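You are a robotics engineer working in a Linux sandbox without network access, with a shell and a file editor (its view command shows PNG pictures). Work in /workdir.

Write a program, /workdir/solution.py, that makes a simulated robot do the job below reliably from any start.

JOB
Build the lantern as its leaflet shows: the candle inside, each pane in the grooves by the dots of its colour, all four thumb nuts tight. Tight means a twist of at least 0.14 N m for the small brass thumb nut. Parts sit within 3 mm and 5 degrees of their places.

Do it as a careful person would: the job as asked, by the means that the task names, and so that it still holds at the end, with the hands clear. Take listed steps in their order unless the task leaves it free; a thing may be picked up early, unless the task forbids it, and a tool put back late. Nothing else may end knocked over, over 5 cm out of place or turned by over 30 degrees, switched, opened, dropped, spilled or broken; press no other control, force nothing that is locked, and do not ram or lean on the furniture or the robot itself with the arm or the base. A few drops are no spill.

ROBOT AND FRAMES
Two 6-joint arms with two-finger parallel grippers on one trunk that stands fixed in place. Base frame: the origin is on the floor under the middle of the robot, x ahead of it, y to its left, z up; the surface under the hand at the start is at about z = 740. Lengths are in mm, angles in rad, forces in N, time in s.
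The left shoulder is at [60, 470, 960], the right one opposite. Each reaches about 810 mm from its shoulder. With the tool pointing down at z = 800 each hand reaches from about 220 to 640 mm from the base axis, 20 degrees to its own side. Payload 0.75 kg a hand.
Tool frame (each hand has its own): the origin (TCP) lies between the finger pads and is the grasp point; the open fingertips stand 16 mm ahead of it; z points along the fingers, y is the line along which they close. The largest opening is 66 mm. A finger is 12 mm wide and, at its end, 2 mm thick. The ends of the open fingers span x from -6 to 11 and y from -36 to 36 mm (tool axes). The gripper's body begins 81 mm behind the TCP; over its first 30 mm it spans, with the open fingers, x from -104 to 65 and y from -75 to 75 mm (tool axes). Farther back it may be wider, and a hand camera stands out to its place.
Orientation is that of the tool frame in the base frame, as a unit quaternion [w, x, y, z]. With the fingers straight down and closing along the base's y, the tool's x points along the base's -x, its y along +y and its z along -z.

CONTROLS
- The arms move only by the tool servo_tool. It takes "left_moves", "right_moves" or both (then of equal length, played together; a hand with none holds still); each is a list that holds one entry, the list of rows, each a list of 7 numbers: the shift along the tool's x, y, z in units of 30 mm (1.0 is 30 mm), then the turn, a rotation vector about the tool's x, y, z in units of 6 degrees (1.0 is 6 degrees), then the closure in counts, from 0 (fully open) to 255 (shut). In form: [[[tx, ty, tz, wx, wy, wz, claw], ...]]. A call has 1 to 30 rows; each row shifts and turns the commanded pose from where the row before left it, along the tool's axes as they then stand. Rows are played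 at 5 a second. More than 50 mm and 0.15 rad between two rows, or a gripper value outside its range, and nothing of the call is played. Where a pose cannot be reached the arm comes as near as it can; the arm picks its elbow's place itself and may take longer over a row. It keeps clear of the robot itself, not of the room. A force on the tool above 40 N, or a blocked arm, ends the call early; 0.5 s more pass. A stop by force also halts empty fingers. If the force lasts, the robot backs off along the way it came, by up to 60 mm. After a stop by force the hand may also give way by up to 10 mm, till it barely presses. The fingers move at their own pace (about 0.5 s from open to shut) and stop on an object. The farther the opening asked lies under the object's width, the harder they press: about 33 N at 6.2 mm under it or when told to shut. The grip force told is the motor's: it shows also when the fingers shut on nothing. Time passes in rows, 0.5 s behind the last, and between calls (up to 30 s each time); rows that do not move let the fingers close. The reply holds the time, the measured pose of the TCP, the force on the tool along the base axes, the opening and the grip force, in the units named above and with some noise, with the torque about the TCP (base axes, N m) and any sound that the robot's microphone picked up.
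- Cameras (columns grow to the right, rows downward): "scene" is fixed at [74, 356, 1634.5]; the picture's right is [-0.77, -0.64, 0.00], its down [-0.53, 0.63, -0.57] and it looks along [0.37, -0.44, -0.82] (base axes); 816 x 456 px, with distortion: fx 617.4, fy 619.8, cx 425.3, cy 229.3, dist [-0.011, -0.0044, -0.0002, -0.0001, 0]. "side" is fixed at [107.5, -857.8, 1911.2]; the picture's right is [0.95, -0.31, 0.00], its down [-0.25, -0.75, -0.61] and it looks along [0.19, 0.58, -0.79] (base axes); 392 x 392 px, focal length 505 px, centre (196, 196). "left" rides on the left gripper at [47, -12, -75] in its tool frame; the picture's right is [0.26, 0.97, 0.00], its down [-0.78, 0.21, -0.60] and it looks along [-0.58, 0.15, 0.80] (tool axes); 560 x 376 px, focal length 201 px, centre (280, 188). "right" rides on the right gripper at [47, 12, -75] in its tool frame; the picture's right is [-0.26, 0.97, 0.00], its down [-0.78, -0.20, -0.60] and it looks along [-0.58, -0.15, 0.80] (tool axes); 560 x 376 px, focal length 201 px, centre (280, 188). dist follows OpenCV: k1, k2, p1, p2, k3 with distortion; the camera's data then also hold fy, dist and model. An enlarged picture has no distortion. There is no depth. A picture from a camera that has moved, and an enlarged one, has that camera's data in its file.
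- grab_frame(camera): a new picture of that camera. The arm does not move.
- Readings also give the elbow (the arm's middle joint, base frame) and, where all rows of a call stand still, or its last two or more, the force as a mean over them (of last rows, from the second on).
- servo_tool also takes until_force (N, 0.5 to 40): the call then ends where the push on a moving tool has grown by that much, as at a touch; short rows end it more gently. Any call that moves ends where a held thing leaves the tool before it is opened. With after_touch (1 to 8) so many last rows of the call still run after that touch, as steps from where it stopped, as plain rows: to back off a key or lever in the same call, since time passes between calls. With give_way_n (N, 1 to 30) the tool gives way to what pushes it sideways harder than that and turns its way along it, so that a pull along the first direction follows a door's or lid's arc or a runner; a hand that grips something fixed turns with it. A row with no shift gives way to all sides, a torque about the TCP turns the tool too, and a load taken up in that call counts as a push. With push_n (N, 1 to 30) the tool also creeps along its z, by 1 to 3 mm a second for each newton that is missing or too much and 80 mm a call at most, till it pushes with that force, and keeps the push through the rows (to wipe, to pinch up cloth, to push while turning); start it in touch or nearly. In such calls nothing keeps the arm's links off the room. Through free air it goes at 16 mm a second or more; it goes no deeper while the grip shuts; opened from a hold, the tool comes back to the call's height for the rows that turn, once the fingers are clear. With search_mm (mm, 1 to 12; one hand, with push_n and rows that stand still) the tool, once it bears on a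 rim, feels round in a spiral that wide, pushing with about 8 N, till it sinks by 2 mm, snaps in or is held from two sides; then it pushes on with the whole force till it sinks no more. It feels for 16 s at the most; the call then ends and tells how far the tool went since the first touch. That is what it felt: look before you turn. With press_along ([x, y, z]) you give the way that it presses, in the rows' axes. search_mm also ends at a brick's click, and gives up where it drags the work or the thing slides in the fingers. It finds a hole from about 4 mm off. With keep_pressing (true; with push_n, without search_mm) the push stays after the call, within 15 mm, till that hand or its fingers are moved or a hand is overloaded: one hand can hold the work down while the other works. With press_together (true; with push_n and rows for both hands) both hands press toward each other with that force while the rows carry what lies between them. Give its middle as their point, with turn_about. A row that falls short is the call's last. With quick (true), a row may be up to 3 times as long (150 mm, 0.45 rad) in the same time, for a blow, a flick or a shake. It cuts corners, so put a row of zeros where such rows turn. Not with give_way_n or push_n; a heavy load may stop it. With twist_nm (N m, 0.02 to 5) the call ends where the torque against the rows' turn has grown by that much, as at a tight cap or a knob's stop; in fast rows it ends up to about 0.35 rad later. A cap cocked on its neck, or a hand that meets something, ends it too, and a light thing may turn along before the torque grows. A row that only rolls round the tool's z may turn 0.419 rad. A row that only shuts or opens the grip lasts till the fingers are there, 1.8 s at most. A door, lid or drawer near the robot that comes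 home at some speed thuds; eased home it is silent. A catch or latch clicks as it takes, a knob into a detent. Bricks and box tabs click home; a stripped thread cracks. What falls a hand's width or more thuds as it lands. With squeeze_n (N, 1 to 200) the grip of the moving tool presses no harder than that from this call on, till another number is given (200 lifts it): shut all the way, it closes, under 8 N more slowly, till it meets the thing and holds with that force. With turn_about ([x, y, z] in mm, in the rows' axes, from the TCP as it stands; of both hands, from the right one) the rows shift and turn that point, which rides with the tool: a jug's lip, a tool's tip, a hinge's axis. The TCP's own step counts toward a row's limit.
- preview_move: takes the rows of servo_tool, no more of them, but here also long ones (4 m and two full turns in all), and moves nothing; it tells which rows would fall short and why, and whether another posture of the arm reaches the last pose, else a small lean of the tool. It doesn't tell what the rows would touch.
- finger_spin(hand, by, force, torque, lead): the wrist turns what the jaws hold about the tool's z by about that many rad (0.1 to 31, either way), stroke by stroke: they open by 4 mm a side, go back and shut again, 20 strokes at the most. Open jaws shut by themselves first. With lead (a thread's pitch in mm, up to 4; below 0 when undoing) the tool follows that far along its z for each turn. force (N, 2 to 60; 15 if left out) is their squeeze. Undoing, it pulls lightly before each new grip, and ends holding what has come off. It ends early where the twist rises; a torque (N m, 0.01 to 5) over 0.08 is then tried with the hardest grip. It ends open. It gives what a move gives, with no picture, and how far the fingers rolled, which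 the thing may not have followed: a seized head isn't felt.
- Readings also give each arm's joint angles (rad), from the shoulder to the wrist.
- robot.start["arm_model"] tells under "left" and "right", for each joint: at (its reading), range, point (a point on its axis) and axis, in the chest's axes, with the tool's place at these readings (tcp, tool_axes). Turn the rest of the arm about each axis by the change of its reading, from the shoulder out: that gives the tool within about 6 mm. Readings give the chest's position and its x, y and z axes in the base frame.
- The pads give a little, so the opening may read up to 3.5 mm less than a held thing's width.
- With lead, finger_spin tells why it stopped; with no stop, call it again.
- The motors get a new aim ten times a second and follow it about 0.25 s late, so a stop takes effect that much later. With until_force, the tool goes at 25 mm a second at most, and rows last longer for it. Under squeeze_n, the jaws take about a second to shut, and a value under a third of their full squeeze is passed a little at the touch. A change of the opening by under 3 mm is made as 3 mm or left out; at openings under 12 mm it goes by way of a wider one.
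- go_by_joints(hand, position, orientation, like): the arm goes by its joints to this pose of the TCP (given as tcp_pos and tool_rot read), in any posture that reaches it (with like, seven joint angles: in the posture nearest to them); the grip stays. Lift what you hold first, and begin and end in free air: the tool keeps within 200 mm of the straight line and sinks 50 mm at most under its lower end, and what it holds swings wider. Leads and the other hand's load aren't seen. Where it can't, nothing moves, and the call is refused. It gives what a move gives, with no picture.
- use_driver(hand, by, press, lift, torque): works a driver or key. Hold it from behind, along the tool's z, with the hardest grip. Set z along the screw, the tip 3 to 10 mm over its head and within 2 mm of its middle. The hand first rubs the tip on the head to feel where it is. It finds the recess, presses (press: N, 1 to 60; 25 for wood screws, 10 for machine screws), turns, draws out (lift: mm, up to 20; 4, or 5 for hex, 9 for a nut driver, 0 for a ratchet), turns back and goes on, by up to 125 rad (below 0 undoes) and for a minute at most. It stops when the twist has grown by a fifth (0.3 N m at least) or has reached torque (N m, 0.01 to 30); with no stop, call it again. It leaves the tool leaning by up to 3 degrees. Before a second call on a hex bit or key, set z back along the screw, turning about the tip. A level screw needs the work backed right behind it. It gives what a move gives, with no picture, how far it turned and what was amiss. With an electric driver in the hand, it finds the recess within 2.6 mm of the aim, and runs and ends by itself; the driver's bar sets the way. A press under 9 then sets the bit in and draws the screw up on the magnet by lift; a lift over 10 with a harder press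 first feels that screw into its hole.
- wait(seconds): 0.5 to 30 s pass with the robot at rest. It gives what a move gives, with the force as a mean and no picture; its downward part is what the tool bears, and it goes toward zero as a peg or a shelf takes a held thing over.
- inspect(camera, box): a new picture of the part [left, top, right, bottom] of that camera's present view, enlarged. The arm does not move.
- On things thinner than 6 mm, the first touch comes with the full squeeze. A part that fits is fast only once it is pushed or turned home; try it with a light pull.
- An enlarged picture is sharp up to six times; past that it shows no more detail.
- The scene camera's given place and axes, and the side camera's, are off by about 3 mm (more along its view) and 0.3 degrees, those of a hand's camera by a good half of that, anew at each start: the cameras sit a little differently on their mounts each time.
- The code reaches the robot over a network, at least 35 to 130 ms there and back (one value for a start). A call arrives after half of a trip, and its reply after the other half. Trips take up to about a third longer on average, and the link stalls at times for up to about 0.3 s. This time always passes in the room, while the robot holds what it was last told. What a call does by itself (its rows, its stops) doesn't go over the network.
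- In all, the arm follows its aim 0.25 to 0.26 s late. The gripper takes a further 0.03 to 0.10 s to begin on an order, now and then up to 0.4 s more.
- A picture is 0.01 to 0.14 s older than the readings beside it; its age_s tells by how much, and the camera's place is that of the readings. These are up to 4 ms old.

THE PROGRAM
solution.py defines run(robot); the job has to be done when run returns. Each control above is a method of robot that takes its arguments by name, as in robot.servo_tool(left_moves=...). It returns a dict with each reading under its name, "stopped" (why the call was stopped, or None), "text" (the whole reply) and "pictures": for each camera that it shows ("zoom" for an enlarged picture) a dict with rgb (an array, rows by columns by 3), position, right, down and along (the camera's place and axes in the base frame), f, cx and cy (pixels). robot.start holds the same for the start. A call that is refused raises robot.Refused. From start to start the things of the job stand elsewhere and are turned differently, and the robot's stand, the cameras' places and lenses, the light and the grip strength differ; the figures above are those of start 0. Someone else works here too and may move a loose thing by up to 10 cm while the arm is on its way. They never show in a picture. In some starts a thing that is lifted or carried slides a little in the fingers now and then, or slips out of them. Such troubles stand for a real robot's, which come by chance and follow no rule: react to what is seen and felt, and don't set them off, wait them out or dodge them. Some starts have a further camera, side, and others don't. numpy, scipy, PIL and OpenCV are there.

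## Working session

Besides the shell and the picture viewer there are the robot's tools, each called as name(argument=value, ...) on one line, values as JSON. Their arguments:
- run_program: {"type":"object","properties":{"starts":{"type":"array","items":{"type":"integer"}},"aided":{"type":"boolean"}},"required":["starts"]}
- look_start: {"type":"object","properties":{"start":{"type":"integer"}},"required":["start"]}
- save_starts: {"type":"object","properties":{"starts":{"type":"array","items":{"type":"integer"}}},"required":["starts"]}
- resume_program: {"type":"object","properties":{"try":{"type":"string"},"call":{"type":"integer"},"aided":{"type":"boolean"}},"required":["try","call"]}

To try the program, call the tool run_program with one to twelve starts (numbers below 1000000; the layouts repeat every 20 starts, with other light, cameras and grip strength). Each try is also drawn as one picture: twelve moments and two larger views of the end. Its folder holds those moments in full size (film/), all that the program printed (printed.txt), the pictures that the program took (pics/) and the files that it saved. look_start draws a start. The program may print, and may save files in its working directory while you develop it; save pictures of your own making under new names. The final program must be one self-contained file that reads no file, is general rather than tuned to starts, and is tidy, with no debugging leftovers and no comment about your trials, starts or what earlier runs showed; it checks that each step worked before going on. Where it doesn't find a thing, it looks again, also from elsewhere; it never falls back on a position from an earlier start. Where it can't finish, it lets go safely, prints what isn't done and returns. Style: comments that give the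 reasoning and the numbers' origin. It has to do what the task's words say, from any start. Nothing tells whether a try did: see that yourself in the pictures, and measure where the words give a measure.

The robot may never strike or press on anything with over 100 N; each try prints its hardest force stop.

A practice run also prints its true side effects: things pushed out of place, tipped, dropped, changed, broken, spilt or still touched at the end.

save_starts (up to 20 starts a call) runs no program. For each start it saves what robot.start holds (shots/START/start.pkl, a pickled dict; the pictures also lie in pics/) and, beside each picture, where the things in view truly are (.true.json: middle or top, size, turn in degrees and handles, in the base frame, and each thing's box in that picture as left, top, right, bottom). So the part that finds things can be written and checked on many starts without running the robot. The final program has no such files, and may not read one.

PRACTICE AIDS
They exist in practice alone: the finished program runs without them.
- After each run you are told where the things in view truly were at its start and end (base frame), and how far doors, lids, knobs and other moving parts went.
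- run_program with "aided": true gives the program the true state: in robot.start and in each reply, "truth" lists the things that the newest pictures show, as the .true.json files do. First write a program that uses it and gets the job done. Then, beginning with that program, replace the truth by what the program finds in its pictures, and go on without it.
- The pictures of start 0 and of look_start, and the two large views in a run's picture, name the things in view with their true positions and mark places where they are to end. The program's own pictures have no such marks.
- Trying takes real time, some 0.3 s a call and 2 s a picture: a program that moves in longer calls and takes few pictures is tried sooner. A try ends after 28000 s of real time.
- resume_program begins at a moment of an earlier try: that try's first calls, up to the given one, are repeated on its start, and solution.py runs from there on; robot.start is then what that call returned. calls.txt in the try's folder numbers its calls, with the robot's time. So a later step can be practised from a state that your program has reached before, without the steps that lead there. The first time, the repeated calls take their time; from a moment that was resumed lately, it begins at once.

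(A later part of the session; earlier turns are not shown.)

```bash
cd /workdir && ls && wc -l src/*.py && grep -n "TROUBLE" runs/041_start48/note.txt | head -30 && ls runs/041_start48
```

```text
__pycache__
a1.py
a2.py
backup
bk.sh
build.sh
cal5.pkl
ed.py
ev.py
fk.py
ld.py
mc.py
mont.py
o1.txt
o2.txt
o_40.pkl
o_44.pkl
pics
plot.py
res.sh
rs.py
runs
shots
solution.py
src
st1.py
start0
sw.py
t1.py
t2.py
t2b.py
t3.py
t4.py
t5.py
t6.py
t7.py
t8.py
t9.py
tab.py
tab2.py
tp.py
v
yw.py
yw2.py
yw3.py
   107 src/dev.py
    38 src/e1.py
    47 src/e10.py
    17 src/e11.py
    13 src/e12.py
    31 src/e2.py
    14 src/e3.py
    60 src/e4.py
     8 src/e5.py
    11 src/e6.py
    56 src/e7.py
    31 src/e8.py
    46 src/e9.py
   148 src/p1_geometry.py
   152 src/p1b_kit.py
   270 src/p2_view.py
   337 src/p3_arm.py
   120 src/p4_calibrate.py
   262 src/p5_bench.py
   252 src/p6_plan.py
   489 src/p7_hands.py
   291 src/p8_job.py
     4 src/state.py
    74 src/v0.py
    80 src/x0.py
  2958 total
12:[121|63] TROUBLE 3tow Trouble("the right arm's move ended early: stopped in row 8 (right hand): the held thing left the tool; the commanded pose is now the measured one") advance draw_base_near clear_way ferry put_down travel follow send
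530:[1034|257] TROUBLE 18nut Trouble("the right arm's move ended early: stopped in row 7 (right hand): the held thing left the tool; the commanded pose is now the measured one") advance set_nut start_nut take_small take rise follow send
883:[1540|316] TROUBLE 23nut Trouble('the fingers shut to 24 mm on the nut') advance set_nut start_nut take_small ferry take close_on
892:[1558|321] TROUBLE 25nut Trouble('the fingers shut to 24 mm on the nut') advance set_nut start_nut take_small ferry take close_on
901:[1576|326] TROUBLE 27nut Trouble('the fingers shut to 24 mm on the nut') advance set_nut start_nut take_small ferry take close_on
910:[1594|331] TROUBLE 29nut Trouble('the fingers shut to 24 mm on the nut') advance set_nut start_nut take_small ferry take close_on
919:[1613|336] TROUBLE 31nut Trouble('the fingers shut to 24 mm on the nut') advance set_nut start_nut take_small ferry take close_on
929:[1633|342] TROUBLE 33nut Trouble('the fingers shut to 24 mm on the nut') advance set_nut start_nut take_small ferry take close_on
938:[1651|347] TROUBLE 35nut Trouble('the fingers shut to 24 mm on the nut') advance set_nut start_nut take_small ferry take close_on
calls.txt
ck_10post.pkl
ck_11post.pkl
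ck_12green.pkl
ck_13blue.pkl
ck_14yellow.pkl
ck_15red.pkl
ck_16roof.pkl
ck_17nut.pkl
ck_1cal.pkl
ck_20survey.pkl
ck_21nut.pkl
ck_22nut.pkl
ck_2survey.pkl
ck_5survey.pkl
ck_6tow.pkl
ck_7candle.pkl
ck_8post.pkl
ck_9post.pkl
film
film.png
log.pkl
note.txt
pics
printed.txt
solution.py
```

```bash
cd /workdir && cat src/p8_job.py
```

```text
# ----------------------------------------------------------------------------
# The job
# ----------------------------------------------------------------------------

LEAFLET_ORDER = [CANDLE, POST, PANES["green"], PANES["blue"], PANES["yellow"], PANES["red"], ROOF, NUT]
SPARES = (35, 20, 10, 0)    # room to leave round the lantern, which walks by up to 20 mm under the work


def square_places(point):
    return [(upright(*point, k * np.pi / 2), 0) for k in range(4)]


class Job(Hands):
    first_stand = None      # where the base stood at the start
    within_reach = False

    # --- getting ready ---

    def find_base(self):
        """Look along the table with either hand till a closer look confirms the base's dots: (arm, pose)."""
        for x, out in ((330, 120), (260, 250), (380, 330)):
            for arm in (self.right, self.left):
                arm.swing_to(arm.angles_for(frame((x, arm.sign * out, 1030), tool_axes(0, 0.25)), 1))
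                middle = np.array([x + 110, arm.sign * (out - 110), BASE_TOP])
                view = arm.look(middle + corners((-130, -260, 0), (130, 260, 0)), 1.0)
                guess = spot(BASE, view, middle, 240)[0][1]
                pose = sight_base(arm.look(apply(guess, RODS * 1.4), 1.4), guess, 20)
                if pose is not None:
                    return arm, pose
                arm.swing_to(arm.angles_for(self.rest_pose(arm), 1))
        raise Trouble("the lantern's base wasn't found")

    def calibrate(self):
        """Find the base, and each arm's errors from views of it."""
        for arm in self.arms:
            arm.errors = np.zeros(18)
            arm.go_by_joints(arm.angles_for(self.rest_pose(arm), 1))
        first, pose = self.find_base()
        sightings = [(first, first.q, inverse(first.pose @ first.mount) @ pose)]
        base, misfit = upright(*pose[:2, 3], BASE_TOP, yaw_of(pose)), 0
        for arm in (first, self.other(first)):
            seen, poses = 0, calibration_poses(arm, base, 7)
            for q in poses:
                arm.swing_to(q)
                view = arm.look(apply(base, RODS * 1.4), 1.15 if seen > 1 else 1.6)
                pose = sight_base(view, base) if seen > 1 else None
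                pose = sight_base(view, base, 50) if pose is None else pose
                if pose is not None:
                    seen += 1
                    sightings.append((arm, view.q, inverse(view.camera) @ pose))
                    base, misfit = calibrate(self.arms, sightings, base)
                elif len(poses) < 11:
                    poses.append(q)
            arm.swing_to(arm.angles_for(self.rest_pose(arm), 1))
            if seen < 5 or misfit > 3:
                raise Trouble(f"the {arm.side} hand's views of the base are too few or don't agree")
        self.things, self.first_stand = [Thing(BASE, base)], base
        return misfit

    def clear_way(self, things, stand, swept):
        """Carry off those of the small parts that the base would run into, or shut in on its new stand."""
        def carries_on(due):
            for thing in due:
                yield thing, self.plan_ferry(thing, stand, swept, spares=SPARES)
            # Else by way of a spot where the left hand, or the right one from straight above, gets at it.
            for taker, thing in itertools.product(self.takers[::-2], due):
                if not self.can_take(taker, thing.kind, thing.pose, self.obstacles([thing])):
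                    yield thing, self.plan_ferry(thing, takers=[taker])

        for _ in range(12):
            due = [thing for thing in things if clearance(solids_at(thing.kind, thing.pose), swept) < 12
                   or self.handiness(thing, stand) == 3]
            if not due:
                break
            # Those with the fewest ways to be carried get the first choice of a spot.
            due.sort(key=lambda thing: len(self.carries(thing)))
            self.ferry(*next((option for option in carries_on(due) if option[1]), (due[0], None)))
        else:
            raise Trouble("the base's way can't be cleared")
        for thing in things:
            if self.handiness(thing, stand, 18) == 3 and (plan := self.plan_ferry(thing, stand, swept, spares=SPARES[:2])):
                self.ferry(thing, plan)

    def draw_base_near(self):
        """Slide the base to where the right hand reaches all of it, after clearing its way."""
        for _ in range(6):
            stuck = [thing for thing in self.small_things() if not self.carries(thing)]
            stand, pulls = self.base.pose, []
            if self.farthest_rod(stand) > WORK_REACH or any(self.handiness(t, stand) == 3 for t in stuck):
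                pulls = self.plan_tow(stuck)
            if pulls:
                stand = pulls[-1][1][-1]
            elif self.farthest_rod(stand) > WORK_REACH:
                break
            swept = [(BASE.solids[0], pose) for _, poses in pulls for pose in poses[:1:-3]]
            self.clear_way([thing for thing in self.small_things() if thing not in stuck], stand, swept)
            if not pulls:
                self.within_reach = True
                return
            self.tow(*pulls[0])
        raise Trouble("the base couldn't be drawn within reach")

    # --- the leaflet's steps; each goes on from a part that is in the hand already ---

    def take_small(self, kind):
        """Get a nut or the candle into the right hand, fingers straight down."""
        if not self.right.thing:
            # Those that the lantern may yet shut in go first, then the handiest.
            thing = min((t for t in self.small_things() if t.kind is kind), key=lambda t: (
                self.handiness(t) == 3, self.handiness(t, self.base.pose, 25) < 3, self.handiness(t)))
            while failing := self.handiness(thing):
                self.ferry(thing, self.plan_ferry(thing, takers=self.takers[:failing]))
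            self.take(self.right, thing, holds(kind, [0]))
        return self.right.thing

    def free_rod(self, kind):
        """The farthest rod that has no part of this kind yet."""
        free = [rod for rod in RODS if all(norm((thing.place - apply(self.base.pose, rod))[:2]) > 20
                                           for thing in self.all_of(kind) if thing.fitted)]
        return max(free, key=lambda rod: norm(apply(self.base.pose, rod) - self.right.shoulder))

    def set_candle(self, kind):
        self.take_small(kind)
        # The gripper passes between the rods only square to them.
        self.set_in(self.right, square_places(-UP * POCKET), POCKET, self.look_at_base,
                    across=0.9, lean_deg=1.5, yaw_deg=3)

    def set_post(self, kind):
        arm = self.right
        if not arm.thing:
            post = min((p for p in self.all_of(kind) if not p.fitted), key=lambda p: norm(p.place - arm.shoulder))
            self.take(arm, post, holds(kind, (0, 0.12, 0.25)))
        self.set_in(arm, square_places(self.free_rod(kind) - UP * POCKET), ROD_TOP - 1 - BASE_TOP + POCKET,
                    self.look_at_base, across=0.9, lean_deg=0.8, yaw_deg=1.5)

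    def set_pane(self, kind):
        arm, pane = self.right, self.all_of(kind)[0]
        if pane.held is None:
            # By the edge nearest the robot, with the fingers almost level and the wrist bent up.
            by_side = holds(kind, (1.2, 1.36, 1.05, 0.92, 0.84), PANE_SIDE)
            if can_grip(self.left, kind, pane.pose, by_side, self.obstacles([pane]), -1):
                self.take(self.left, pane, by_side, -1)
            else:
                self.take(arm, pane, holds(kind, (0, 0.3, 0.5, 0.65), (-15, kind.hold[0])))
        # Tilted by over 15 degrees, the right hand would look past the base and meet a post, so it grips anew.
        if arm.thing and pane.held[2, 2] > -np.cos(np.radians(15)):
            self.hand_over(pane, arm)
        if not arm.thing:
            self.hand_over(pane, self.left)
        # With the camera outside the lantern, the held pane hides few of the base's dots.
        side = upright(0, 0, 0, SIDE_COLOURS.index(kind.name.split()[0]) * np.pi / 2)
        outside = np.sign((inverse(pane.held) @ arm.mount)[1, 3])
        places = [(side @ upright(47, 0, 0, -outside * yaw), cost) for yaw, cost in ((np.pi / 2, 0), (-np.pi / 2, 3))]
        self.set_in(arm, places, POST_TOP - BASE_TOP, self.look_at_base, across=0.7, lean_deg=0.8, yaw_deg=0.8)

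    def set_roof(self, kind):
        arm = self.right
        if not arm.thing:
            self.visit_base(arm)
            self.take(arm, self.roof, holds(kind, [0]))
        # The held roof hides the lantern, so the calibrated arm goes by the last view of it.
        self.set_in(arm, square_places(UP * (ROOF_TOP - BASE_TOP)), ROD_TOP - 1 - POST_TOP,
                    lambda arm: self.base.pose, across=0.7, lean_deg=0.7, yaw_deg=0.6)

    def start_nut(self):
        arm, rod = self.right, self.free_rod(NUT)
        nut = self.take_small(NUT)
        # The camera is over the roof then, beside the knob.
        places = [(upright(*rod[:2], ROOF_TOP - BASE_TOP, bearing(rod) + yaw), 0) for yaw in (1.2, -1.2)]
        place, _ = self.enter(arm, places, ROD_TOP - ROOF_TOP, self.look_at_roof, NUT_START,
                              across=0.6, lean_deg=1.0, yaw_deg=9)
        arm.relax()
        nut.pose, nut.held, nut.fitted, arm.thing = raised(self.base.pose @ place, NUT_START), None, True, None
        return nut

    def return_to_nut(self, nut):
        arm = self.right
        arm.set_fingers(NUT.width + 12)
        self.travel(arm, frame((*nut.place[:2], ROOF_TOP + 55), tool_axes(bearing(nut.place - arm.shoulder))))
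        if not self.look_at_nut(arm, nut):
            self.lose(nut, nut.place)
            raise Trouble("a nut has left its rod")

    def set_nut(self, kind):
        arm = self.right
        if not arm.thing:
            self.visit_base(arm)
        nut = next((nut for nut in self.all_of(kind) if nut.fitted and not nut.done), None)
        if nut:
            self.return_to_nut(nut)
        else:
            nut = self.start_nut()
        self.run_down(arm, nut)
        torque, tightness = self.tighten(arm, nut)
        print(f"A nut was twisted with {torque:.2f} N m, and has settled to an estimated {tightness:.2f} N m.")
        if tightness < TIGHT:
            raise Trouble("a nut isn't tight")
        nut.done = True
        self.let_go(arm, kind)

    # --- the whole ---

    def unfinished(self):
        return [kind for kind in LEAFLET_ORDER if sum(thing.done for thing in self.all_of(kind)) < kind.count]

    def advance(self):
        """Do the next thing that is to be done."""
        if not self.things:
            self.calibrate()
        elif self.missing():
            self.survey(self.first_stand[:3, 3])
            self.table = self.table or self.find_table()
        elif not self.within_reach:
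            self.draw_base_near()
        else:
            kind = self.unfinished()[0]
            {CANDLE: self.set_candle, POST: self.set_post, ROOF: self.set_roof, NUT: self.set_nut}.get(
                kind, self.set_pane)(kind)

    def free_hands(self):
        """Find out what the hands still hold, and lift them clear of the work."""
        reply = self.robot.wait(seconds=0.5)
        for arm in self.arms:
            arm.read(reply)
            thing = arm.thing
            if thing and arm.width < 0.3 * thing.kind.width:
                arm.thing = None
                if self.other(arm).thing is not thing:
                    self.lose(thing, arm.pose[:3, 3])
            if not arm.thing and not arm.opening:
                arm.set_fingers(arm.width + 2 * FINGER_ROOM)
        if clearance(*(self.hand_at(arm, arm.pose) for arm in self.arms)) < 15:
            self.rise(self.right, 60)           # in a hand-over the right hand is on top
        for arm in (self.right, self.left):
            if lowest(self.hand_at(arm, arm.pose)) < ROD_TOP + 20 or not arm.aim_known:
                self.rise(arm, 40)

    def recover(self, setbacks):
        """Get back to a known state. A held part is gripped anew; a post or the roof only when it has failed twice."""
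        self.free_hands()
        if not self.things or not self.table:
            return
        for arm in self.arms:
            kind = arm.thing and arm.thing.kind
            if kind in (NUT, CANDLE) or kind in (POST, ROOF) and setbacks % 2 == 0:
                self.set_aside(arm)
        pane = self.right.thing
        if pane and pane.kind in PANES.values() and setbacks % 2:
            self.hand_over(pane, self.right)
        if not self.missing() and not (self.right.thing and self.right.thing.kind is ROOF):
            try:
                self.visit_base(self.right)
            except Trouble:
                self.search_base(self.right)
        # A base that has been moved may be out of reach again, and a part that has may be in the way.
        self.within_reach &= any(post.fitted for post in self.all_of(POST)) or bool(self.right.thing)

    def build(self):
        """Advance till all is done, or seven tries in a row have brought no further part into the lantern."""
        setbacks, shaken, done = 0, False, 0
        while self.unfinished() and setbacks < 7:
            try:
                if shaken:
                    self.recover(setbacks)
                shaken = False
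                self.advance()
            except Exception as trouble:    # a refused call or a fit that breaks down is met like any other trouble
                print("Trouble:", trouble)
                setbacks, shaken = setbacks + 1, True
            if sum(thing.done for thing in self.things) > done:
                setbacks, done = 0, done + 1

    def withdraw(self):
        """End with both hands empty and clear."""
        self.free_hands()
        for arm in self.arms:
            if arm.thing and not self.set_aside(arm):
                raise Trouble(f"there is no free spot for the {arm.thing.kind.name}")
        for arm in self.arms:
            self.park(arm)


def run(robot):
    job = Job(robot)
    job.build()
    try:
        job.withdraw()
    except (Trouble, robot.Refused) as trouble:
        print("Trouble:", trouble)
    left_over = ", ".join(kind.name for kind in job.unfinished())
    print(f"Not done: {left_over}." if left_over else "The lantern is built.")
```

```bash
cd /workdir && cat src/p7_hands.py
```

```text
# ----------------------------------------------------------------------------
# Handling: taking, carrying, handing over and setting in
# ----------------------------------------------------------------------------

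# The pads fix a part sideways; along them it may shift and swing.
PLAY_IN_HAND = np.array([2.5, 0.4, 2.5, 0.012, 0.05, 0.012])
# Every part has a lead-in of 1.3 mm or more, so these aims leave no gap between them.
SIDE_AIMS = 1.2 * np.array([(0, 0, 0), (0, 1, 0), (0, -1, 0), (1, 0, 0), (-1, 0, 0), (0, 0, 0)])
WRIST_TURN = 2.85       # to either side, just inside the last joint's range
WRIST_FRICTION = 0.025  # N m, as read while that joint turns freely
SEATED = 0.06           # N m: a running nut takes about 0.02, and the weakest grip slips at 0.1


def centred(held, kind):
    """A pose in the tool's frame, with the part in the middle between the pads and square to them."""
    grip = apply(held, UP * kind.hold[0])
    face = held[:3, np.argmax(abs(held[1, :2]))]
    square = turn(np.cross(face * np.sign(face[1]), (0, 1, 0)) * (kind is not ROOF))    # its knob is round
    return frame(grip * (1, 0, 1), square) @ frame(-grip) @ held


def is_gripped(arm, kind):
    """The pads give by up to 3.5 mm, and by about 1 mm on a pane."""
    return max(kind.width - 4, 0.8) < arm.width < kind.width + 2


def check_grip(arm):
    if not is_gripped(arm, arm.thing.kind):
        raise Trouble(f"the {arm.thing.kind.name} has slipped out of the {arm.side} hand")


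class Hands(Planner):
    # --- looking ---

    def note_base(self, pose):
        """The base has been seen at this pose; what is fitted to it goes along."""
        before, self.base.pose = self.base.pose, upright(*pose[:2, 3], BASE_TOP, yaw_of(pose))
        for thing in self.things:
            if thing.fitted:
                thing.pose = self.base.pose @ inverse(before) @ thing.pose

    def look_at_base(self, arm):
        """Measure the base anew. Returns its pose just as this camera sees it, the arm's errors included."""
        view = arm.look(apply(self.base.pose, RODS * 1.4), 1.15)
        pose, count = fit_dots_near(view, self.base.pose, BASE_DOTS)
        if count < 18:
            raise Trouble("the base's dots don't show")
        self.note_base(pose)
        return pose

    def look_at_roof(self, arm):
        """The same by the dots of the fitted roof, which hides the base from above."""
        view = arm.look(apply(self.roof.pose, RODS * 1.1), 1.15)
        pose, count = fit_dots_near(view, self.roof.pose, ROOF_DOTS)
        if count < 10:
            raise Trouble("the roof's dots don't show")
        base = pose @ inverse(self.roof.pose) @ self.base.pose
        self.note_base(base)
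        return base

    def visit_base(self, arm):
        """Measure the base from over a corner, where two rows of its dots show even with the panes in."""
        heading = 0.45 + wrapped(yaw_of(self.base.pose) + np.pi / 4 - 0.45, np.pi / 2)
        self.lookout(arm, self.base.place + UP * 40, 1050, heading, back=150)
        if not self.roof.fitted:
            self.look_at_base(arm)
            return
        # The roof has a millimetre of play on the rods, so the two are measured apart.
        roof = self.look_at_roof(arm) @ inverse(self.base.pose) @ self.roof.pose
        self.look_at_base(arm)
        self.roof.pose = upright(*roof[:2, 3], ROOF_TOP, yaw_of(roof))
        if abs(roof[2, 3] - ROOF_TOP) > 2.5:
            raise Trouble("the roof doesn't lie on the posts")

    def search_base(self, arm):
        """Look from above for a base that isn't where it was; a fitted roof stands in for it."""
        top = self.roof if self.roof.fitted else self.base
        self.lookout(arm, top.place)
        guess = spot(top.kind, arm.look(), top.place, 150)[0][1]
        view = arm.look(apply(guess, RODS * 1.4), 1.4)
        if top is self.base:
            guess = settle_on_rows(view, spot(BASE, view, guess[:3, 3], 20)[0][1])
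        yaw = yaw_of(top.pose) + wrapped(yaw_of(guess) - yaw_of(top.pose), top.kind.period)
        pose, count = fit_dots_near(view, upright(*guess[:2, 3], top.place[2], yaw), top.kind.dots)
        if count < 0.2 * len(top.kind.dots):
            raise Trouble("the base isn't to be seen")
        self.note_base(pose @ inverse(top.pose) @ self.base.pose)

    def look_at_load(self, arm):
        """Measure how the part sits in the fingers."""
        thing, kind = arm.thing, arm.thing.kind
        check_grip(arm)
        # A tilted hand's camera may look down the axis of a round part, and then can't tell how deep it sits.
        if not kind.period and thing.held[2, 2] > -0.99:
            return
        view = arm.look(apply(arm.pose @ thing.held, kind.shape), 1.85 if kind is NUT else 1.25)
        guess = view.tool @ centred(thing.held, kind)
        if kind.dots is not None:
            pose, count = fit_dots(view, guess, kind.dots)
            if count >= 10:
                thing.held = inverse(view.tool) @ pose
                return
        # The outline of a squat, round part says too little of its lean.
        play = PLAY_IN_HAND * ([1, 1, 1, 1, 1, 1] if kind.period else [1, 1, 1, 0.02, 0.02, 0])
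        best, best_share, pads = None, 0.42, backed(view.tool, -kind.hold[1])
        # Of a pane held by its side the camera sees too little to measure by; but a poor fit shows that it has swung.
        if kind in PANES.values() and arm is self.left:
            if fit_outline(view, guess, kind, play, pads)[1] < 0.72:
                self.look_at_face(arm)
            return
        # While the outline fits badly, the search is widened along the pads; a nut would have dropped out by then.
        # A wider search must fit clearly better.
        for slack in (1,) if kind is NUT else (1, 2.5, 5):
            if best_share < 0.8:
                pose, share = fit_outline(view, guess, kind, play * (slack, 1, slack, 1, slack, 1), pads)
                if share > best_share + 0.05:
                    best, best_share = pose, share
        if best is None:
            raise Trouble(f"the {kind.name} doesn't show in the {arm.side} hand")
        thing.held = inverse(view.tool) @ best

    def look_at_face(self, arm):
        """Measure a held pane from the side, with the other hand's camera. If that shows nothing, nothing changes.

        Held by a corner, a pane swings by up to a radian under its own weight when the pads slide.
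        """
        check_grip(arm)
        pane, kind, viewer = arm.thing, arm.thing.kind, self.other(arm)
        middle = apply(arm.pose @ pane.held, UP * PANE_HEIGHT / 2)
        outward = bearing(middle - viewer.shoulder)
        heading = outward + 0.8 * wrapped(bearing(arm.pose[:3, 1]) - outward, np.pi)
        if not self.lookout(viewer, middle, middle[2] + 140, heading, back=220, alone=False):
            return
        view = viewer.look(middle + circle(100, 0, 4) @ arm.pose[:3, [0, 2, 1]].T, 1.05)
        others = gripper_at(arm.pose, arm.width) + self.obstacles()
        guesses = (nudged(arm.pose, (0, 0, 0, 0, swing, 0)) @ pane.held for swing in np.arange(-3, 4) * 0.3)
        pose, share = max((fit_outline(view, guess, kind, (12, 1.5, 12, 0.012, 0.15, 0.012), arm.pose, others)
                           for guess in guesses), key=lambda fit: fit[1])
        if share > 0.65:
            pane.held = centred(inverse(arm.pose) @ pose, kind)

    def look_at_offer(self, taker, pane, grip):
        """Measure, edge on, where the other hand holds a pane sideways; the two arms agree within about 2 mm."""
        giver = self.other(taker)
        guess = giver.pose @ pane.held
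        view = taker.look(apply(guess, pane.kind.shape), 1.3)
        pane.pose, share = fit_outline(view, guess, pane.kind, (0.7, 2, 0.7, 0.008, 0.005, 0.015),
                                       guess @ grip, gripper_at(giver.pose, giver.width))
        if share < 0.4:
            raise Trouble(f"the {taker.side} hand doesn't see the {pane.kind.name} held out to it")

    def shows_in_place(self, arm, thing):
        """Whether a part just set in stands there. The outline tells for a dark post, else the colour of the top."""
        kind = thing.kind
        view = arm.look(apply(thing.pose, kind.shape), 1.2)
        if kind is POST:
            return fit_outline(view, thing.pose, kind, (0.7, 0.7, 2.5, 0, 0, 0), others=self.obstacles([thing]))[1] > 0.4
        colour, points = kind.cues[0][0], apply(thing.pose, kind.cues[0][1])
        columns, rows = view.project(points[view.sees(points)]).round().astype(int).T
        return cv2.dilate(colour_map(view.rgb, colour), np.ones((9, 9)))[rows, columns].mean() > 0.5

    # --- taking and putting down ---

    def close_on(self, arm, thing, tool):
        """From a pose behind the grip, go in and shut the fingers."""
        kind = thing.kind
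        # The hand lines up first, so that no fingertip comes down on the part.
        in_line = tool @ frame(apply(inverse(tool), arm.pose[:3, 3]) * (1, 0, 1))
        arm.trim(in_line, UP * 16, across=2, height=5, lean_deg=2.5, yaw_deg=4, tries=5)
        arm.move(backed(tool, 2), 70)
        if apply(inverse(tool), arm.pose[:3, 3])[2] < -10:
            self.let_go(arm, kind)
            raise Trouble(f"the {arm.side} hand was held up on its way to the {kind.name}")
        arm.trim(tool, UP * kind.hold[1], across=1.2, height=1.0, lean_deg=1.0, yaw_deg=1.2 if kind.holder else 9)
        arm.set_fingers(0)
        if not is_gripped(arm, kind):
            width = arm.width
            self.let_go(arm, kind)
            raise Trouble(f"the fingers shut to {width:.0f} mm on the {kind.name}")
        if not kind.period:     # a round part takes its turn from the tool
            thing.pose = upright(*thing.place, bearing(tool[:3, 1]) - np.pi / 2)
        thing.held = centred(inverse(arm.pose) @ thing.pose, kind)
        arm.thing = thing

    def let_go(self, arm, kind, back=None):
        arm.thing = None
        arm.set_fingers(max(kind.width, arm.width) + 2 * FINGER_ROOM)
        self.rise(arm, back or hover_distance(kind), arm.pose[:3, 2])

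    def rise(self, arm, distance, against=-UP):
        """Draw straight back; inwards or less far where the arm is too short for that."""
        paths = (arm.column(arm.pose, -share * distance * against, np.sign(arm.q[4]), 18) for share in (1, 0.8, 0.6))
        path = next(filter(None, paths), None)
        arm.follow(path and path + path[-1:])
        if not arm.aim_known:
            arm.go_by_joints(arm.q)

    def take(self, arm, thing, ways, bend=1):
        """Pick up a standing part with one of the given holds."""
        kind = thing.kind
        self.use(arm)
        arm.set_fingers(kind.width + 2 * FINGER_ROOM)
        for _ in range(3):
            tool = next(grips(arm, kind, thing.pose, ways, self.obstacles([thing]), bend), None)
            if tool is None:
                raise Trouble(f"the {arm.side} hand has no clear grip on the {kind.name}")
            on_part = inverse(thing.pose) @ tool
            self.travel(arm, backed(tool, hover_distance(kind)), bend)
            if self.look_again(arm, thing) < 3:
                break
        self.close_on(arm, thing, thing.pose @ on_part)
        self.rise(arm, 40)
        self.look_at_load(arm)

    def height_over(self, arm, seated):
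        return (arm.pose @ arm.thing.held)[2, 3] - seated[2, 3]

    def stand_on(self, arm, seated):
        """Lower the held part in small steps till the arm stays behind: something bears it then.

        A step is 6 mrad at the shoulder, which makes the push 7 to 20 N. While the motors show less, a
        joint may merely stick, and two more steps are tried. Weak fingers slide down the part instead,
        so the hand goes 6 mm past the seat at most. Tells how high the part stands.
        """
        step = 0.006 * norm((arm.pose[:3, 3] - arm.shoulder)[:2])
        sent = height = self.height_over(arm, seated)
        while height > -6 and height - sent < (1.3 if arm.reply[arm.side + "_ft_force"][2] > 7 else 3.3) * step:
            sent -= step
            arm.move(raised(seated, sent) @ inverse(arm.thing.held), learn=False)
            height = self.height_over(arm, seated)
        arm.relax()
        return height

    def put_down(self, arm, spots):
        """Stand the held part on the first of the spots that the hand gets to; tells whether there was one."""
        thing, bend, obstacles = arm.thing, np.sign(arm.q[4]), self.obstacles()
        tools = (tool for spot in spots for tool in grips(arm, thing.kind, spot, [inverse(thing.held)], obstacles, bend))
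        tool = next(tools, None)
        if tool is None:
            return False
        level = (tool @ thing.held)[2, 3]
        self.travel(arm, raised(tool, 20), bend)
        self.look_at_load(arm)
        pose = tool @ thing.held
        pose = upright(*pose[:2, 3], level, yaw_of(pose))
        arm.move(raised(pose, 2) @ inverse(thing.held), 40)
        self.stand_on(arm, pose)
        thing.pose, thing.held = pose, None
        self.let_go(arm, thing.kind)
        self.look_again(arm, thing)
        return True

    def set_aside(self, arm):
        """Put the held part on the table: back where it stood there, or on a free spot."""
        thing = arm.thing
        spots = self.free_spots(thing.kind, self.obstacles())
        self.use(arm)
        return self.put_down(arm, spots if thing.kind.holder or thing.place[2] > BASE_TOP else [thing.pose, *spots])

    def ferry(self, thing, plan):
        if plan is None:
            raise Trouble(f"the {thing.kind.name} can't be carried to a free spot")
        arm, way, spot = plan
        self.take(arm, thing, [way])
        # The part sits a little otherwise in the fingers than planned, so the spot gives a little too.
        if not self.put_down(arm, [spot, *(frame(shift) @ spot for radius in (4, 8) for shift in circle(radius, 0, 8))]):
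            raise Trouble(f"the {thing.kind.name}'s new spot is out of reach")

    def hand_over(self, pane, giver):
        """Pass a pane between the left hand, at its side with the wrist bent up, and the right one at its top."""
        taker, kind = self.other(giver), pane.kind
        for _ in range(3):      # a pane that has swung on the way needs a new plan
            self.use(giver)
            planned, (tool, hover, grip) = pane.held, self.plan_hand_over(pane, giver)
            self.travel(giver, tool, -giver.sign)
            self.look_at_face(giver)
            change = inverse(planned) @ pane.held
            if norm(turn_vector(change)) < 0.07 and norm(change[:3, 3]) < 10:
                break
        taker.set_fingers(kind.width + 2 * FINGER_ROOM)
        self.travel(taker, giver.pose @ pane.held @ hover, -taker.sign)
        self.look_at_offer(taker, pane, grip)
        self.close_on(taker, pane, pane.pose @ grip)
        self.let_go(giver, kind, PARTING)
        self.look_at_load(taker)

    # --- the base ---

    def tow(self, rod, poses):
        """Slide the base along the given poses by a rod, unless it isn't at the first of them any more."""
        arm, tools = self.right, self.tow_grip(rod, poses)
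        self.visit_base(arm)
        if not tools or norm(self.base.place - poses[0][:3, 3]) > 3:
            return
        arm.set_fingers(BASE.width + 2 * FINGER_ROOM + 6)
        self.travel(arm, backed(tools[0], 45))
        arm.move(tools[0], 60)
        arm.trim(tools[0], across=2, height=3, lean_deg=2, yaw_deg=9)
        arm.set_fingers(0)
        if not is_gripped(arm, BASE):
            raise Trouble("the fingers missed the base's rod")
        arm.follow([arm.angles_for(tool, 1, FULL_STRETCH) for tool in tools[1:] + tools[-1:]], learn=False)
        arm.relax()
        self.note_base(frame((arm.pose - tools[-2])[:3, 3]) @ poses[-1])
        self.let_go(arm, BASE, 45)
        self.search_base(arm)

    # --- setting in ---

    def easiest(self, arm, places, entry):
        """Of poses in the base's frame that are all right for the held part, the one that suits the arm best.

        places has each with a cost of its own, in radians of the wrist's turn.
        """
        thing, options = arm.thing, []
        for place, cost in places:
            tool = self.base.pose @ place @ inverse(thing.held)
            path = [arm.angles_for(raised(tool, height), 1, FULL_STRETCH) for height in (entry + 10, entry / 2, 0)]
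            if is_smooth(path) and abs(path[0][5]) < WRIST_TURN:
                gap = clearance(gripper_at(tool, thing.kind.width + 2 * FINGER_ROOM), self.obstacles())
                options.append((cost + abs(path[0][5]) + 2 * abs(path[0][3]) + max(12 - gap, 0), place))
        if not options:
            raise Trouble(f"the {thing.kind.name}'s place is out of reach")
        return min(options, key=lambda option: option[0])[1]

    def shoulder_step(self, arm, distance):
        """The turn of the shoulder alone that lowers the hand by about a distance."""
        return np.eye(6)[1] * distance / norm((arm.pose[:3, 3] - arm.shoulder)[:2])

    def aim(self, arm, place, entry, locate, looks=4, **tolerances):
        """Hold the part just over its entry, such that the shoulder alone takes it in.

        Joints that aren't moved stay put by their friction, so that last bit
        of the way is exact. Returns the part's seated pose as the camera sees it.
        """
        thing = arm.thing
        for turn_number in range(looks):
            seated = locate(arm) @ place
            self.look_at_load(arm)
            tip = thing.held[:3, 3]
            q = arm.angles_for(raised(seated, entry) @ inverse(thing.held), 1, FULL_STRETCH + 1)
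            if q is None:
                raise Trouble(f"the {thing.kind.name}'s place is out of reach")
            goal, before = arm.pose_at(q - self.shoulder_step(arm, 6)), arm.q
            if norm(goal[:3, 3] - arm.pose[:3, 3]) > 8:
                arm.move(raised(goal, 2), 50)
            if arm.trim(goal, tip, **tolerances) and norm(arm.q - before) < 0.02 + 0.02 * turn_number:
                break
        return seated

    def enter(self, arm, places, entry, locate, floor=0.0, **tolerances):
        """Bring the held part over its place and start it in, no lower than the floor.

        entry is its height where it meets the lead-in; locate measures the base's pose.
        Returns the place that was chosen, and the part's seated pose.
        """
        # A pane first has to pass between the rods, with 3.5 mm to each, so it is lined up over them.
        thing = arm.thing
        top = ROD_TOP - 3 - BASE_TOP if thing.kind in PANES.values() else entry
        place = self.easiest(arm, places, top)
        self.use(arm)
        self.travel(arm, raised(self.base.pose @ place, top + 15) @ inverse(thing.held))
        if top > entry:
            self.aim(arm, place, top, locate, 1, across=1.2, height=2, lean_deg=1.5, yaw_deg=1.5)
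        for shift in SIDE_AIMS:
            seated = self.aim(arm, place @ frame(shift), entry, locate, **tolerances) @ frame(-shift)
            # The arm gives 2 N a mm, so a part that lands on the lead-in is pushed on with about 15 N; a nut with less.
            step = self.shoulder_step(arm, self.height_over(arm, seated) - entry + (6 if thing.kind is NUT else 9.5))
            arm.follow([arm.q + step * share for share in (0.1, 0.4, 0.7, 1, 1)], learn=False)
            inside, wrist = max(entry - 5, floor + 1.5), arm.aim[5]
            if thing.kind is NUT:       # turned under that push it slides down the rod's point and takes the thread
                arm.roll(min(0.8, 3 - wrist))
            if self.height_over(arm, seated) < inside:
                return place, seated
            self.rise(arm, 14)
            if thing.kind is NUT:
                arm.roll(wrist - arm.aim[5])
        raise Trouble(f"the {thing.kind.name} won't go in")

    def set_in(self, arm, places, entry, locate, **tolerances):
        """Lower the held part into the lantern till it stands, and let go."""
        thing = arm.thing
        place, seated = self.enter(arm, places, entry, locate, **tolerances)
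        home = seated @ inverse(thing.held)
        if entry > 30:
            arm.move(raised(home, 12), 55, learn=False)
            arm.trim(raised(home, 12), across=1.5, height=4, lean_deg=1.2, yaw_deg=1.5, tries=4)
        if self.height_over(arm, seated) > 3:
            arm.move(raised(home, 1), 30, learn=False)
        # The camera sees a held pane almost along its height, and so knows that only within 4 mm.
        height = self.stand_on(arm, seated)
        if height > (6.5 if thing.kind in PANES.values() else 2.2):
            raise Trouble(f"the {thing.kind.name} stands {height:.0f} mm too high")
        thing.pose, thing.held = self.base.pose @ place, None
        thing.fitted = thing.done = True
        self.let_go(arm, thing.kind)
        # The roof is measured on the next visit.
        if thing.kind is not ROOF and not self.shows_in_place(arm, thing):
            self.lose(thing, thing.place)
            raise Trouble(f"the {thing.kind.name} doesn't stand in its place")

    # --- the nuts ---

    def look_at_nut(self, arm, nut):
        """Measure a nut on its rod; tells whether it is there. The lantern walks a little with each stroke."""
        view = arm.look(apply(nut.pose, NUT.shape), 2.2)
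        # Its dark side hardly shows against the roof, so a poor fit is tried again, narrower and wider.
        pose, share = nut.pose, 0
        for spread in ((2, 2, 0.7), (0.8, 0.8, 0.5), (4, 4, 3)):
            if share < 0.55:
                pose, share = max((pose, share), fit_outline(view, nut.pose, NUT, (*spread, 0, 0, 0)),
                                  key=lambda fit: fit[1])
        if share > 0.47:
            self.note_base(frame((pose[:3, 3] - nut.place) * FLAT) @ self.base.pose)
            nut.pose[2, 3] = max(pose[2, 3], ROOF_TOP)
        return share > 0.47

    def grip_nut_anew(self, arm, nut):
        """Let go of a nut on its rod, turn the wrist back, and take it again in the middle of the pads."""
        arm.set_fingers(NUT.width + 12)
        arm.roll(-WRIST_TURN - arm.aim[5])
        if not self.look_at_nut(arm, nut):
            raise Trouble("the nut doesn't show on its rod")
        # The fingertips stay 3 mm over the roof, so that they don't rub and the knurled rim ends up between the pads.
        goal = frame((*nut.place[:2], ROOF_TOP + 19), tool_axes(bearing(arm.pose[:3, 1]) - np.pi / 2))
        if nut.place[2] > ROOF_TOP + NUT_START + 3:
            nut.fitted = False
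            self.close_on(arm, nut, raised(goal, nut.place[2] - ROOF_TOP))
            raise Trouble("the nut hasn't taken its thread")
        if norm(goal[:3, 3] - arm.pose[:3, 3]) > 8:
            arm.move(raised(goal, 2), 50)
        if norm(goal[:3, 3] - arm.pose[:3, 3]) > 2:
            arm.trim(goal, across=0.8, height=1.0, lean_deg=1.5, yaw_deg=9)
        arm.relax(sinking=True)
        arm.set_fingers(0)
        if not is_gripped(arm, NUT):
            raise Trouble("the fingers missed the nut on its rod")

    def twist(self, arm):
        """Turn on for 20 s, so slowly that the pads only just slip on a seated nut; tells the mean torque."""
        readings = []
        for _ in range(8):
            arm.roll(0.075, row=0.0076)
            readings.append(arm.wrist_torque())
        return np.mean(readings[1:]) - WRIST_FRICTION

    def run_down(self, arm, nut):
        """Screw a nut down to the roof in strokes of the wrist.

        The stop is set well under the torque at which the pads slip, as they would roll off the nut.
        """
        stiff = False
        for _ in range(18):
            self.grip_nut_anew(arm, nut)
            if stiff and nut.place[2] < ROOF_TOP + 1.5:
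                if self.twist(arm) > SEATED:
                    return
                self.grip_nut_anew(arm, nut)
            before = arm.q[5]
            stiff = arm.roll(WRIST_TURN - arm.aim[5], twist_nm=0.05)
            if not is_gripped(arm, NUT):
                raise Trouble("the fingers have rolled off the nut")
            nut.pose[2, 3] = max(nut.place[2] - PITCH * (arm.q[5] - before) / (2 * np.pi), ROOF_TOP)
        raise Trouble("a nut doesn't come to its seat")

    def twist_with_roof_down(self, arm, nut):
        """Help weak fingers: while their tips press the roof down with about 12 N, the nut turns 10 to 25 degrees on."""
        self.grip_nut_anew(arm, nut)
        arm.follow([arm.q + self.shoulder_step(arm, depth) for depth in (4, 9, 14, 14)], learn=False)
        self.twist(arm)
        arm.relax()

    def tighten(self, arm, nut):
        """Twist a seated nut with fresh grips till it is tight with a quarter to spare.

        The pads slip at 0.1 to 0.24 N m, by the grip's strength. While they do, the nut goes on settling,
        by about 7 % of that torque in 20 s. Tells the torque that was read, and the tightness that this makes.
        """
        torques = []
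        for count in range(1, 15):
            if count == 3:
                self.twist_with_roof_down(arm, nut)
            self.grip_nut_anew(arm, nut)
            torques.append(self.twist(arm))
            torque = np.mean(torques)
            tightness = torque * (1 + 0.07 * count)
            if count > 1 and (tightness > 1.25 * TIGHT or torque < SEATED):
                break
        return torque, tightness
```

```bash
cd /workdir && sed -n '505,560p;870,900p' runs/041_start48/note.txt | cut -c1-260
```

```text
[1000|251] roll 0.07 q -2.48 T 0.126 False
[1001|251] roll 0.07 q -2.40 T 0.158 False
[1002|251] roll 0.07 q -2.33 T 0.150 False
[1003|251] roll 0.07 q -2.26 T 0.156 False
[1003|251] twist 0.133 w 19.0 grip 23.9
[1003|251] tighten 0.131 0.177
[1004|252] final YAW 66.0
[1007|252] == checkpoint 17nut clock 1616.9
[1009|253] look_at_roof [ 400.2 -132.   761.7    0.     0.   -94.3] [24]
[1010|254] look_at_base [ 400.6 -132.5  762.1   -0.1   -0.   -94.2] [68, 28, 0, 0]
[1010|254] plan_ferry nut [379.  54.] right 11 [ 396. -364.]
[1013|255] look_again nut [379.   53.9] moved 0.3 [0.67]
[1013|255] trim [ 1.  -0.4  0.   0.  -0.   0.1] -> [ 1.  -0.4  0.   0.  -0.   0.1] 0 True
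[1016|255] trim [-0.6 -1.  -3.6 -0.2  0.1 -0.1] -> [ 0.   0.6 -1.  -0.1  0.1  0.2] 2 True
[1018|255] look_at_load nut at [ 0.7  0.  16.6] foot [ 1.8 -0.  21.9] lean [-11.6   0. ] w 19.0 [0.67]
[1019|255] look_at_load nut at [ 0.7  0.  16.6] foot [ 1.8 -0.  21.9] lean [-11.6   0. ] w 19.0 [0.67]
[1020|255] height_over 2.8 off [-0.3  0.6  2.8 -0.  -0.1 -0.5] F [2.6, 0.9, 3.8]
[1021|255] height_over 1.8 off [ 1.2 -1.7  1.8 -0.3 -0.1  0.3] F [-8.3, -0.9, 2.2]
[1022|255] height_over -0.4 off [ 0.2 -1.  -0.4 -0.3 -0.1  0.1] F [4.6, 0.7, 6.2]
[1023|255] height_over -0.5 off [ 0.4 -1.4 -0.5 -0.4 -0.1  0. ] F [-4.5, -3.3, 12.9]
[1027|256] look_again nut [ 396.5 -364.4] moved 0.7 [0.79]
[1030|257] look_again nut [ 396.8 -364.2] moved 0.3 [0.68]
[1030|257] trim [ 0.2 -0.6 -0.  -0.1  0.1 -0. ] -> [ 0.2 -0.6 -0.  -0.1  0.1 -0. ] 0 True
[1032|257] trim [ 0.2 -0.2 -1.4  0.   0.1  0. ] -> [-0.3 -1.   0.3 -0.2  0.2  0.2] 1 True
[1034|257] !! servo_tool ['stopped in row 7 (right hand): the held thing left the tool; the commanded pose is now the measured one']
[1034|257] TROUBLE 18nut Trouble("the right arm's move ended early: stopped in row 7 (right hand): the held thing left the tool; the commanded pose is now the measured one") advance set_nut start_nut take_small take rise follow send
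[1043|260] survey [('bas', 401, -133), ('can', 401, -133), ('nut', 451, -89), ('pos', 350, -176), ('nut', 443, 22), ('pos', 444, -183), ('lea', 604, -38), ('pos', 451, -89), ('pos', 357, -82), ('roo', 400, -132), ('blu', 447, -136), ('gre', 404, -86), ('yel', 
[1043|260] == checkpoint 20survey clock 1671.5
[1045|261] look_at_roof [ 400.1 -131.7  761.9    0.     0.1  -94.1] [24]
[1046|262] look_at_base [ 400.4 -132.3  762.2   -0.1   -0.1  -94.2] [65, 17, 0, 0]
[1049|263] look_again nut [ 391.2 -350. ] moved 0.1 [0.69]
[1050|263] trim [ 0.7 -1.9 -0.  -0.4 -0.   0.1] -> [-0.2  0.6  0.3  0.3  0.2 -0.3] 1 True
[1051|263] trim [ 0.9 -0.5 -0.8 -0.2  0.  -0.1] -> [ 0.9 -0.5 -0.8 -0.2  0.  -0.1] 0 True
[1054|264] look_at_load nut at [-1.8 -0.  14.3] foot [-1.8 -0.  19.8] lean [-0.2  0. ] w 19.0 [0.74]
[1056|265] look_at_roof [ 400.7 -133.1  762.     0.1    0.1  -94.2] [22]
[1057|266] look_at_load nut at [-1.7 -0.1 14.3] foot [-1.7 -0.1 19.8] lean [-0.2  0. ] w 19.0 [0.77]
[1060|266] trim [ 1.   0.1 -6.   0.8 -0.6  0.3] -> [-0.3  0.4  1.2  0.1 -0.1 -0.3] 3 True
[1061|267] look_at_roof [ 400.6 -133.3  761.8    0.1    0.1  -94.2] [21]
[1062|268] look_at_load nut at [-1.7 -0.1 14.3] foot [-1.7 -0.1 19.8] lean [-0.3  0. ] w 19.0 [0.75]
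[1062|268] trim [-0.2  0.   0.7  0.1 -0.1 -0.3] -> [-0.2  0.   0.7  0.1 -0.1 -0.3] 0 True
[1062|268] height_over 13.4 off [ 0.9 -0.3 13.4 -0.1 -0.6  0.3] F [3.4, 5.0, -4.3]
[1064|268] roll 0.80 q 0.60 T 0.025 False
[1064|268] height_over 3.7 off [  0.1   0.1   3.7   0.4   0.2 -44.8] F [-4.1, -4.8, 3.7]
[1067|268] roll -3.45 q -2.84 T 0.004 False
[1069|269] trim [ 1.8  1.  -4.4 -0.4 -0.1  0. ] -> [ 0.4  0.1 -0.7 -0.5 -0.1  0.1] 1 True
[1071|269] grip_nut_anew [356.4 -82.9 880.3] in hand [ 0.1 -0.4 15.1] w 18.5 [0.69]
[1071|269] grip_nut_anew YAW 133.0
[1072|269] roll 5.69 q 2.84 T 0.008 False
[1074|269] roll -5.70 q -2.84 T -0.016 False
[1077|270] grip_nut_anew [356.2 -82.9 879.4] in hand [ 0.  -0.2 14.6] w 18.5 [0.63]
[1077|270] grip_nut_anew YAW 166.0
[1078|270] roll 5.69 q 2.84 T 0.016 False
[1080|270] roll -5.70 q -2.85 T -0.021 False
[1087|271] trim [ 0.  -0.5  2.4 -0.7 -0.1  0. ] -> [ 0.4  0.1  0.3 -0.3 -0.4 -0.1] 6 True
[1089|271] grip_nut_anew [355.3 -82.8 878.5] in hand [ 0.6 -0.  16.5] w 18.7 [0.68]
[1089|271] grip_nut_anew YAW -158.0
[1522|312] roll 0.07 q -2.42 T 0.200 False
[1523|312] roll 0.07 q -2.34 T 0.159 False
[1524|312] roll 0.07 q -2.27 T 0.172 False
[1524|312] twist 0.143 w 18.7 grip 23.7
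[1524|312] tighten 0.123 0.183
[1525|313] final YAW 36.0
[1528|313] == checkpoint 22nut clock 2497.1
[1530|314] look_at_roof [ 389.  -136.4  761.6    0.     0.  -102.8] [25]
[1531|315] look_at_base [ 388.9 -136.4  762.     0.1   -0.  -102.8] [57, 29, 5, 2]
[1531|315] plan_ferry nut [332. 562.] left 0 [364.  20.]
[1535|316] look_again nut [333.2 561.7] moved 1.0 [0.36]
[1535|316] trim [-0.3  0.2 -0.  -0.1  0.6  0. ] -> [-0.3  0.2 -0.  -0.1  0.6  0. ] 0 True
[1537|316] trim [ 1.3 -0.1 -1.8 -0.  -0.1 -0.1] -> [ 0.2  0.3  0.4 -0.1  0.1 -0. ] 1 True
[1540|316] TROUBLE 23nut Trouble('the fingers shut to 24 mm on the nut') advance set_nut start_nut take_small ferry take close_on
[1545|317] look_at_roof [ 389.1 -136.1  761.8    0.1    0.  -102.8] [25]
[1546|318] look_at_base [ 389.  -136.3  762.2    0.1   -0.1 -102.8] [59, 29, 15, 15]
[1548|319] look_at_roof [ 388.9 -136.2  761.8    0.1    0.  -102.8] [25]
[1549|320] look_at_base [ 388.9 -136.2  762.4    0.1   -0.1 -102.8] [59, 9, 0, 0]
[1549|320] plan_ferry nut [333. 562.] left 0 [364.  20.]
[1553|321] look_again nut [332.7 563.2] moved 1.5 [0.35]
[1553|321] trim [-0.3  0.8 -0.   0.   0.  -0.1] -> [-0.3  0.8 -0.   0.   0.  -0.1] 0 True
[1555|321] trim [-0.5 -0.5 -2.9  0.1 -0.1 -0.1] -> [ 0.2  0.   0.2  0.2 -0.3 -0.1] 1 True
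[1558|321] TROUBLE 25nut Trouble('the fingers shut to 24 mm on the nut') advance set_nut start_nut take_small ferry take close_on
[1563|322] look_at_roof [ 389.1 -136.1  762.     0.     0.  -102.8] [25]
[1564|323] look_at_base [ 389.  -136.4  762.3    0.1   -0.  -102.8] [60, 14, 0, 0]
[1566|324] look_at_roof [ 389.  -136.2  761.7    0.     0.  -102.8] [25]
[1567|325] look_at_base [ 389.1 -136.1  762.1    0.1   -0.  -102.8] [61, 8, 4, 4]
[1567|325] plan_ferry nut [333. 563.] left 0 [364.  20.]
[1571|326] look_again nut [332.7 565.1] moved 2.0 [0.38]
[1571|326] trim [-0.5  1.2 -0.  -0.1 -0.   0.2] -> [-0.5  1.2 -0.  -0.1 -0.   0.2] 0 True
[1573|326] trim [-1.6 -1.1 -2.8 -0.2  0.4  0. ] -> [ 0.1 -0.2  0.5 -0.  -0.1  0.1] 1 True
```

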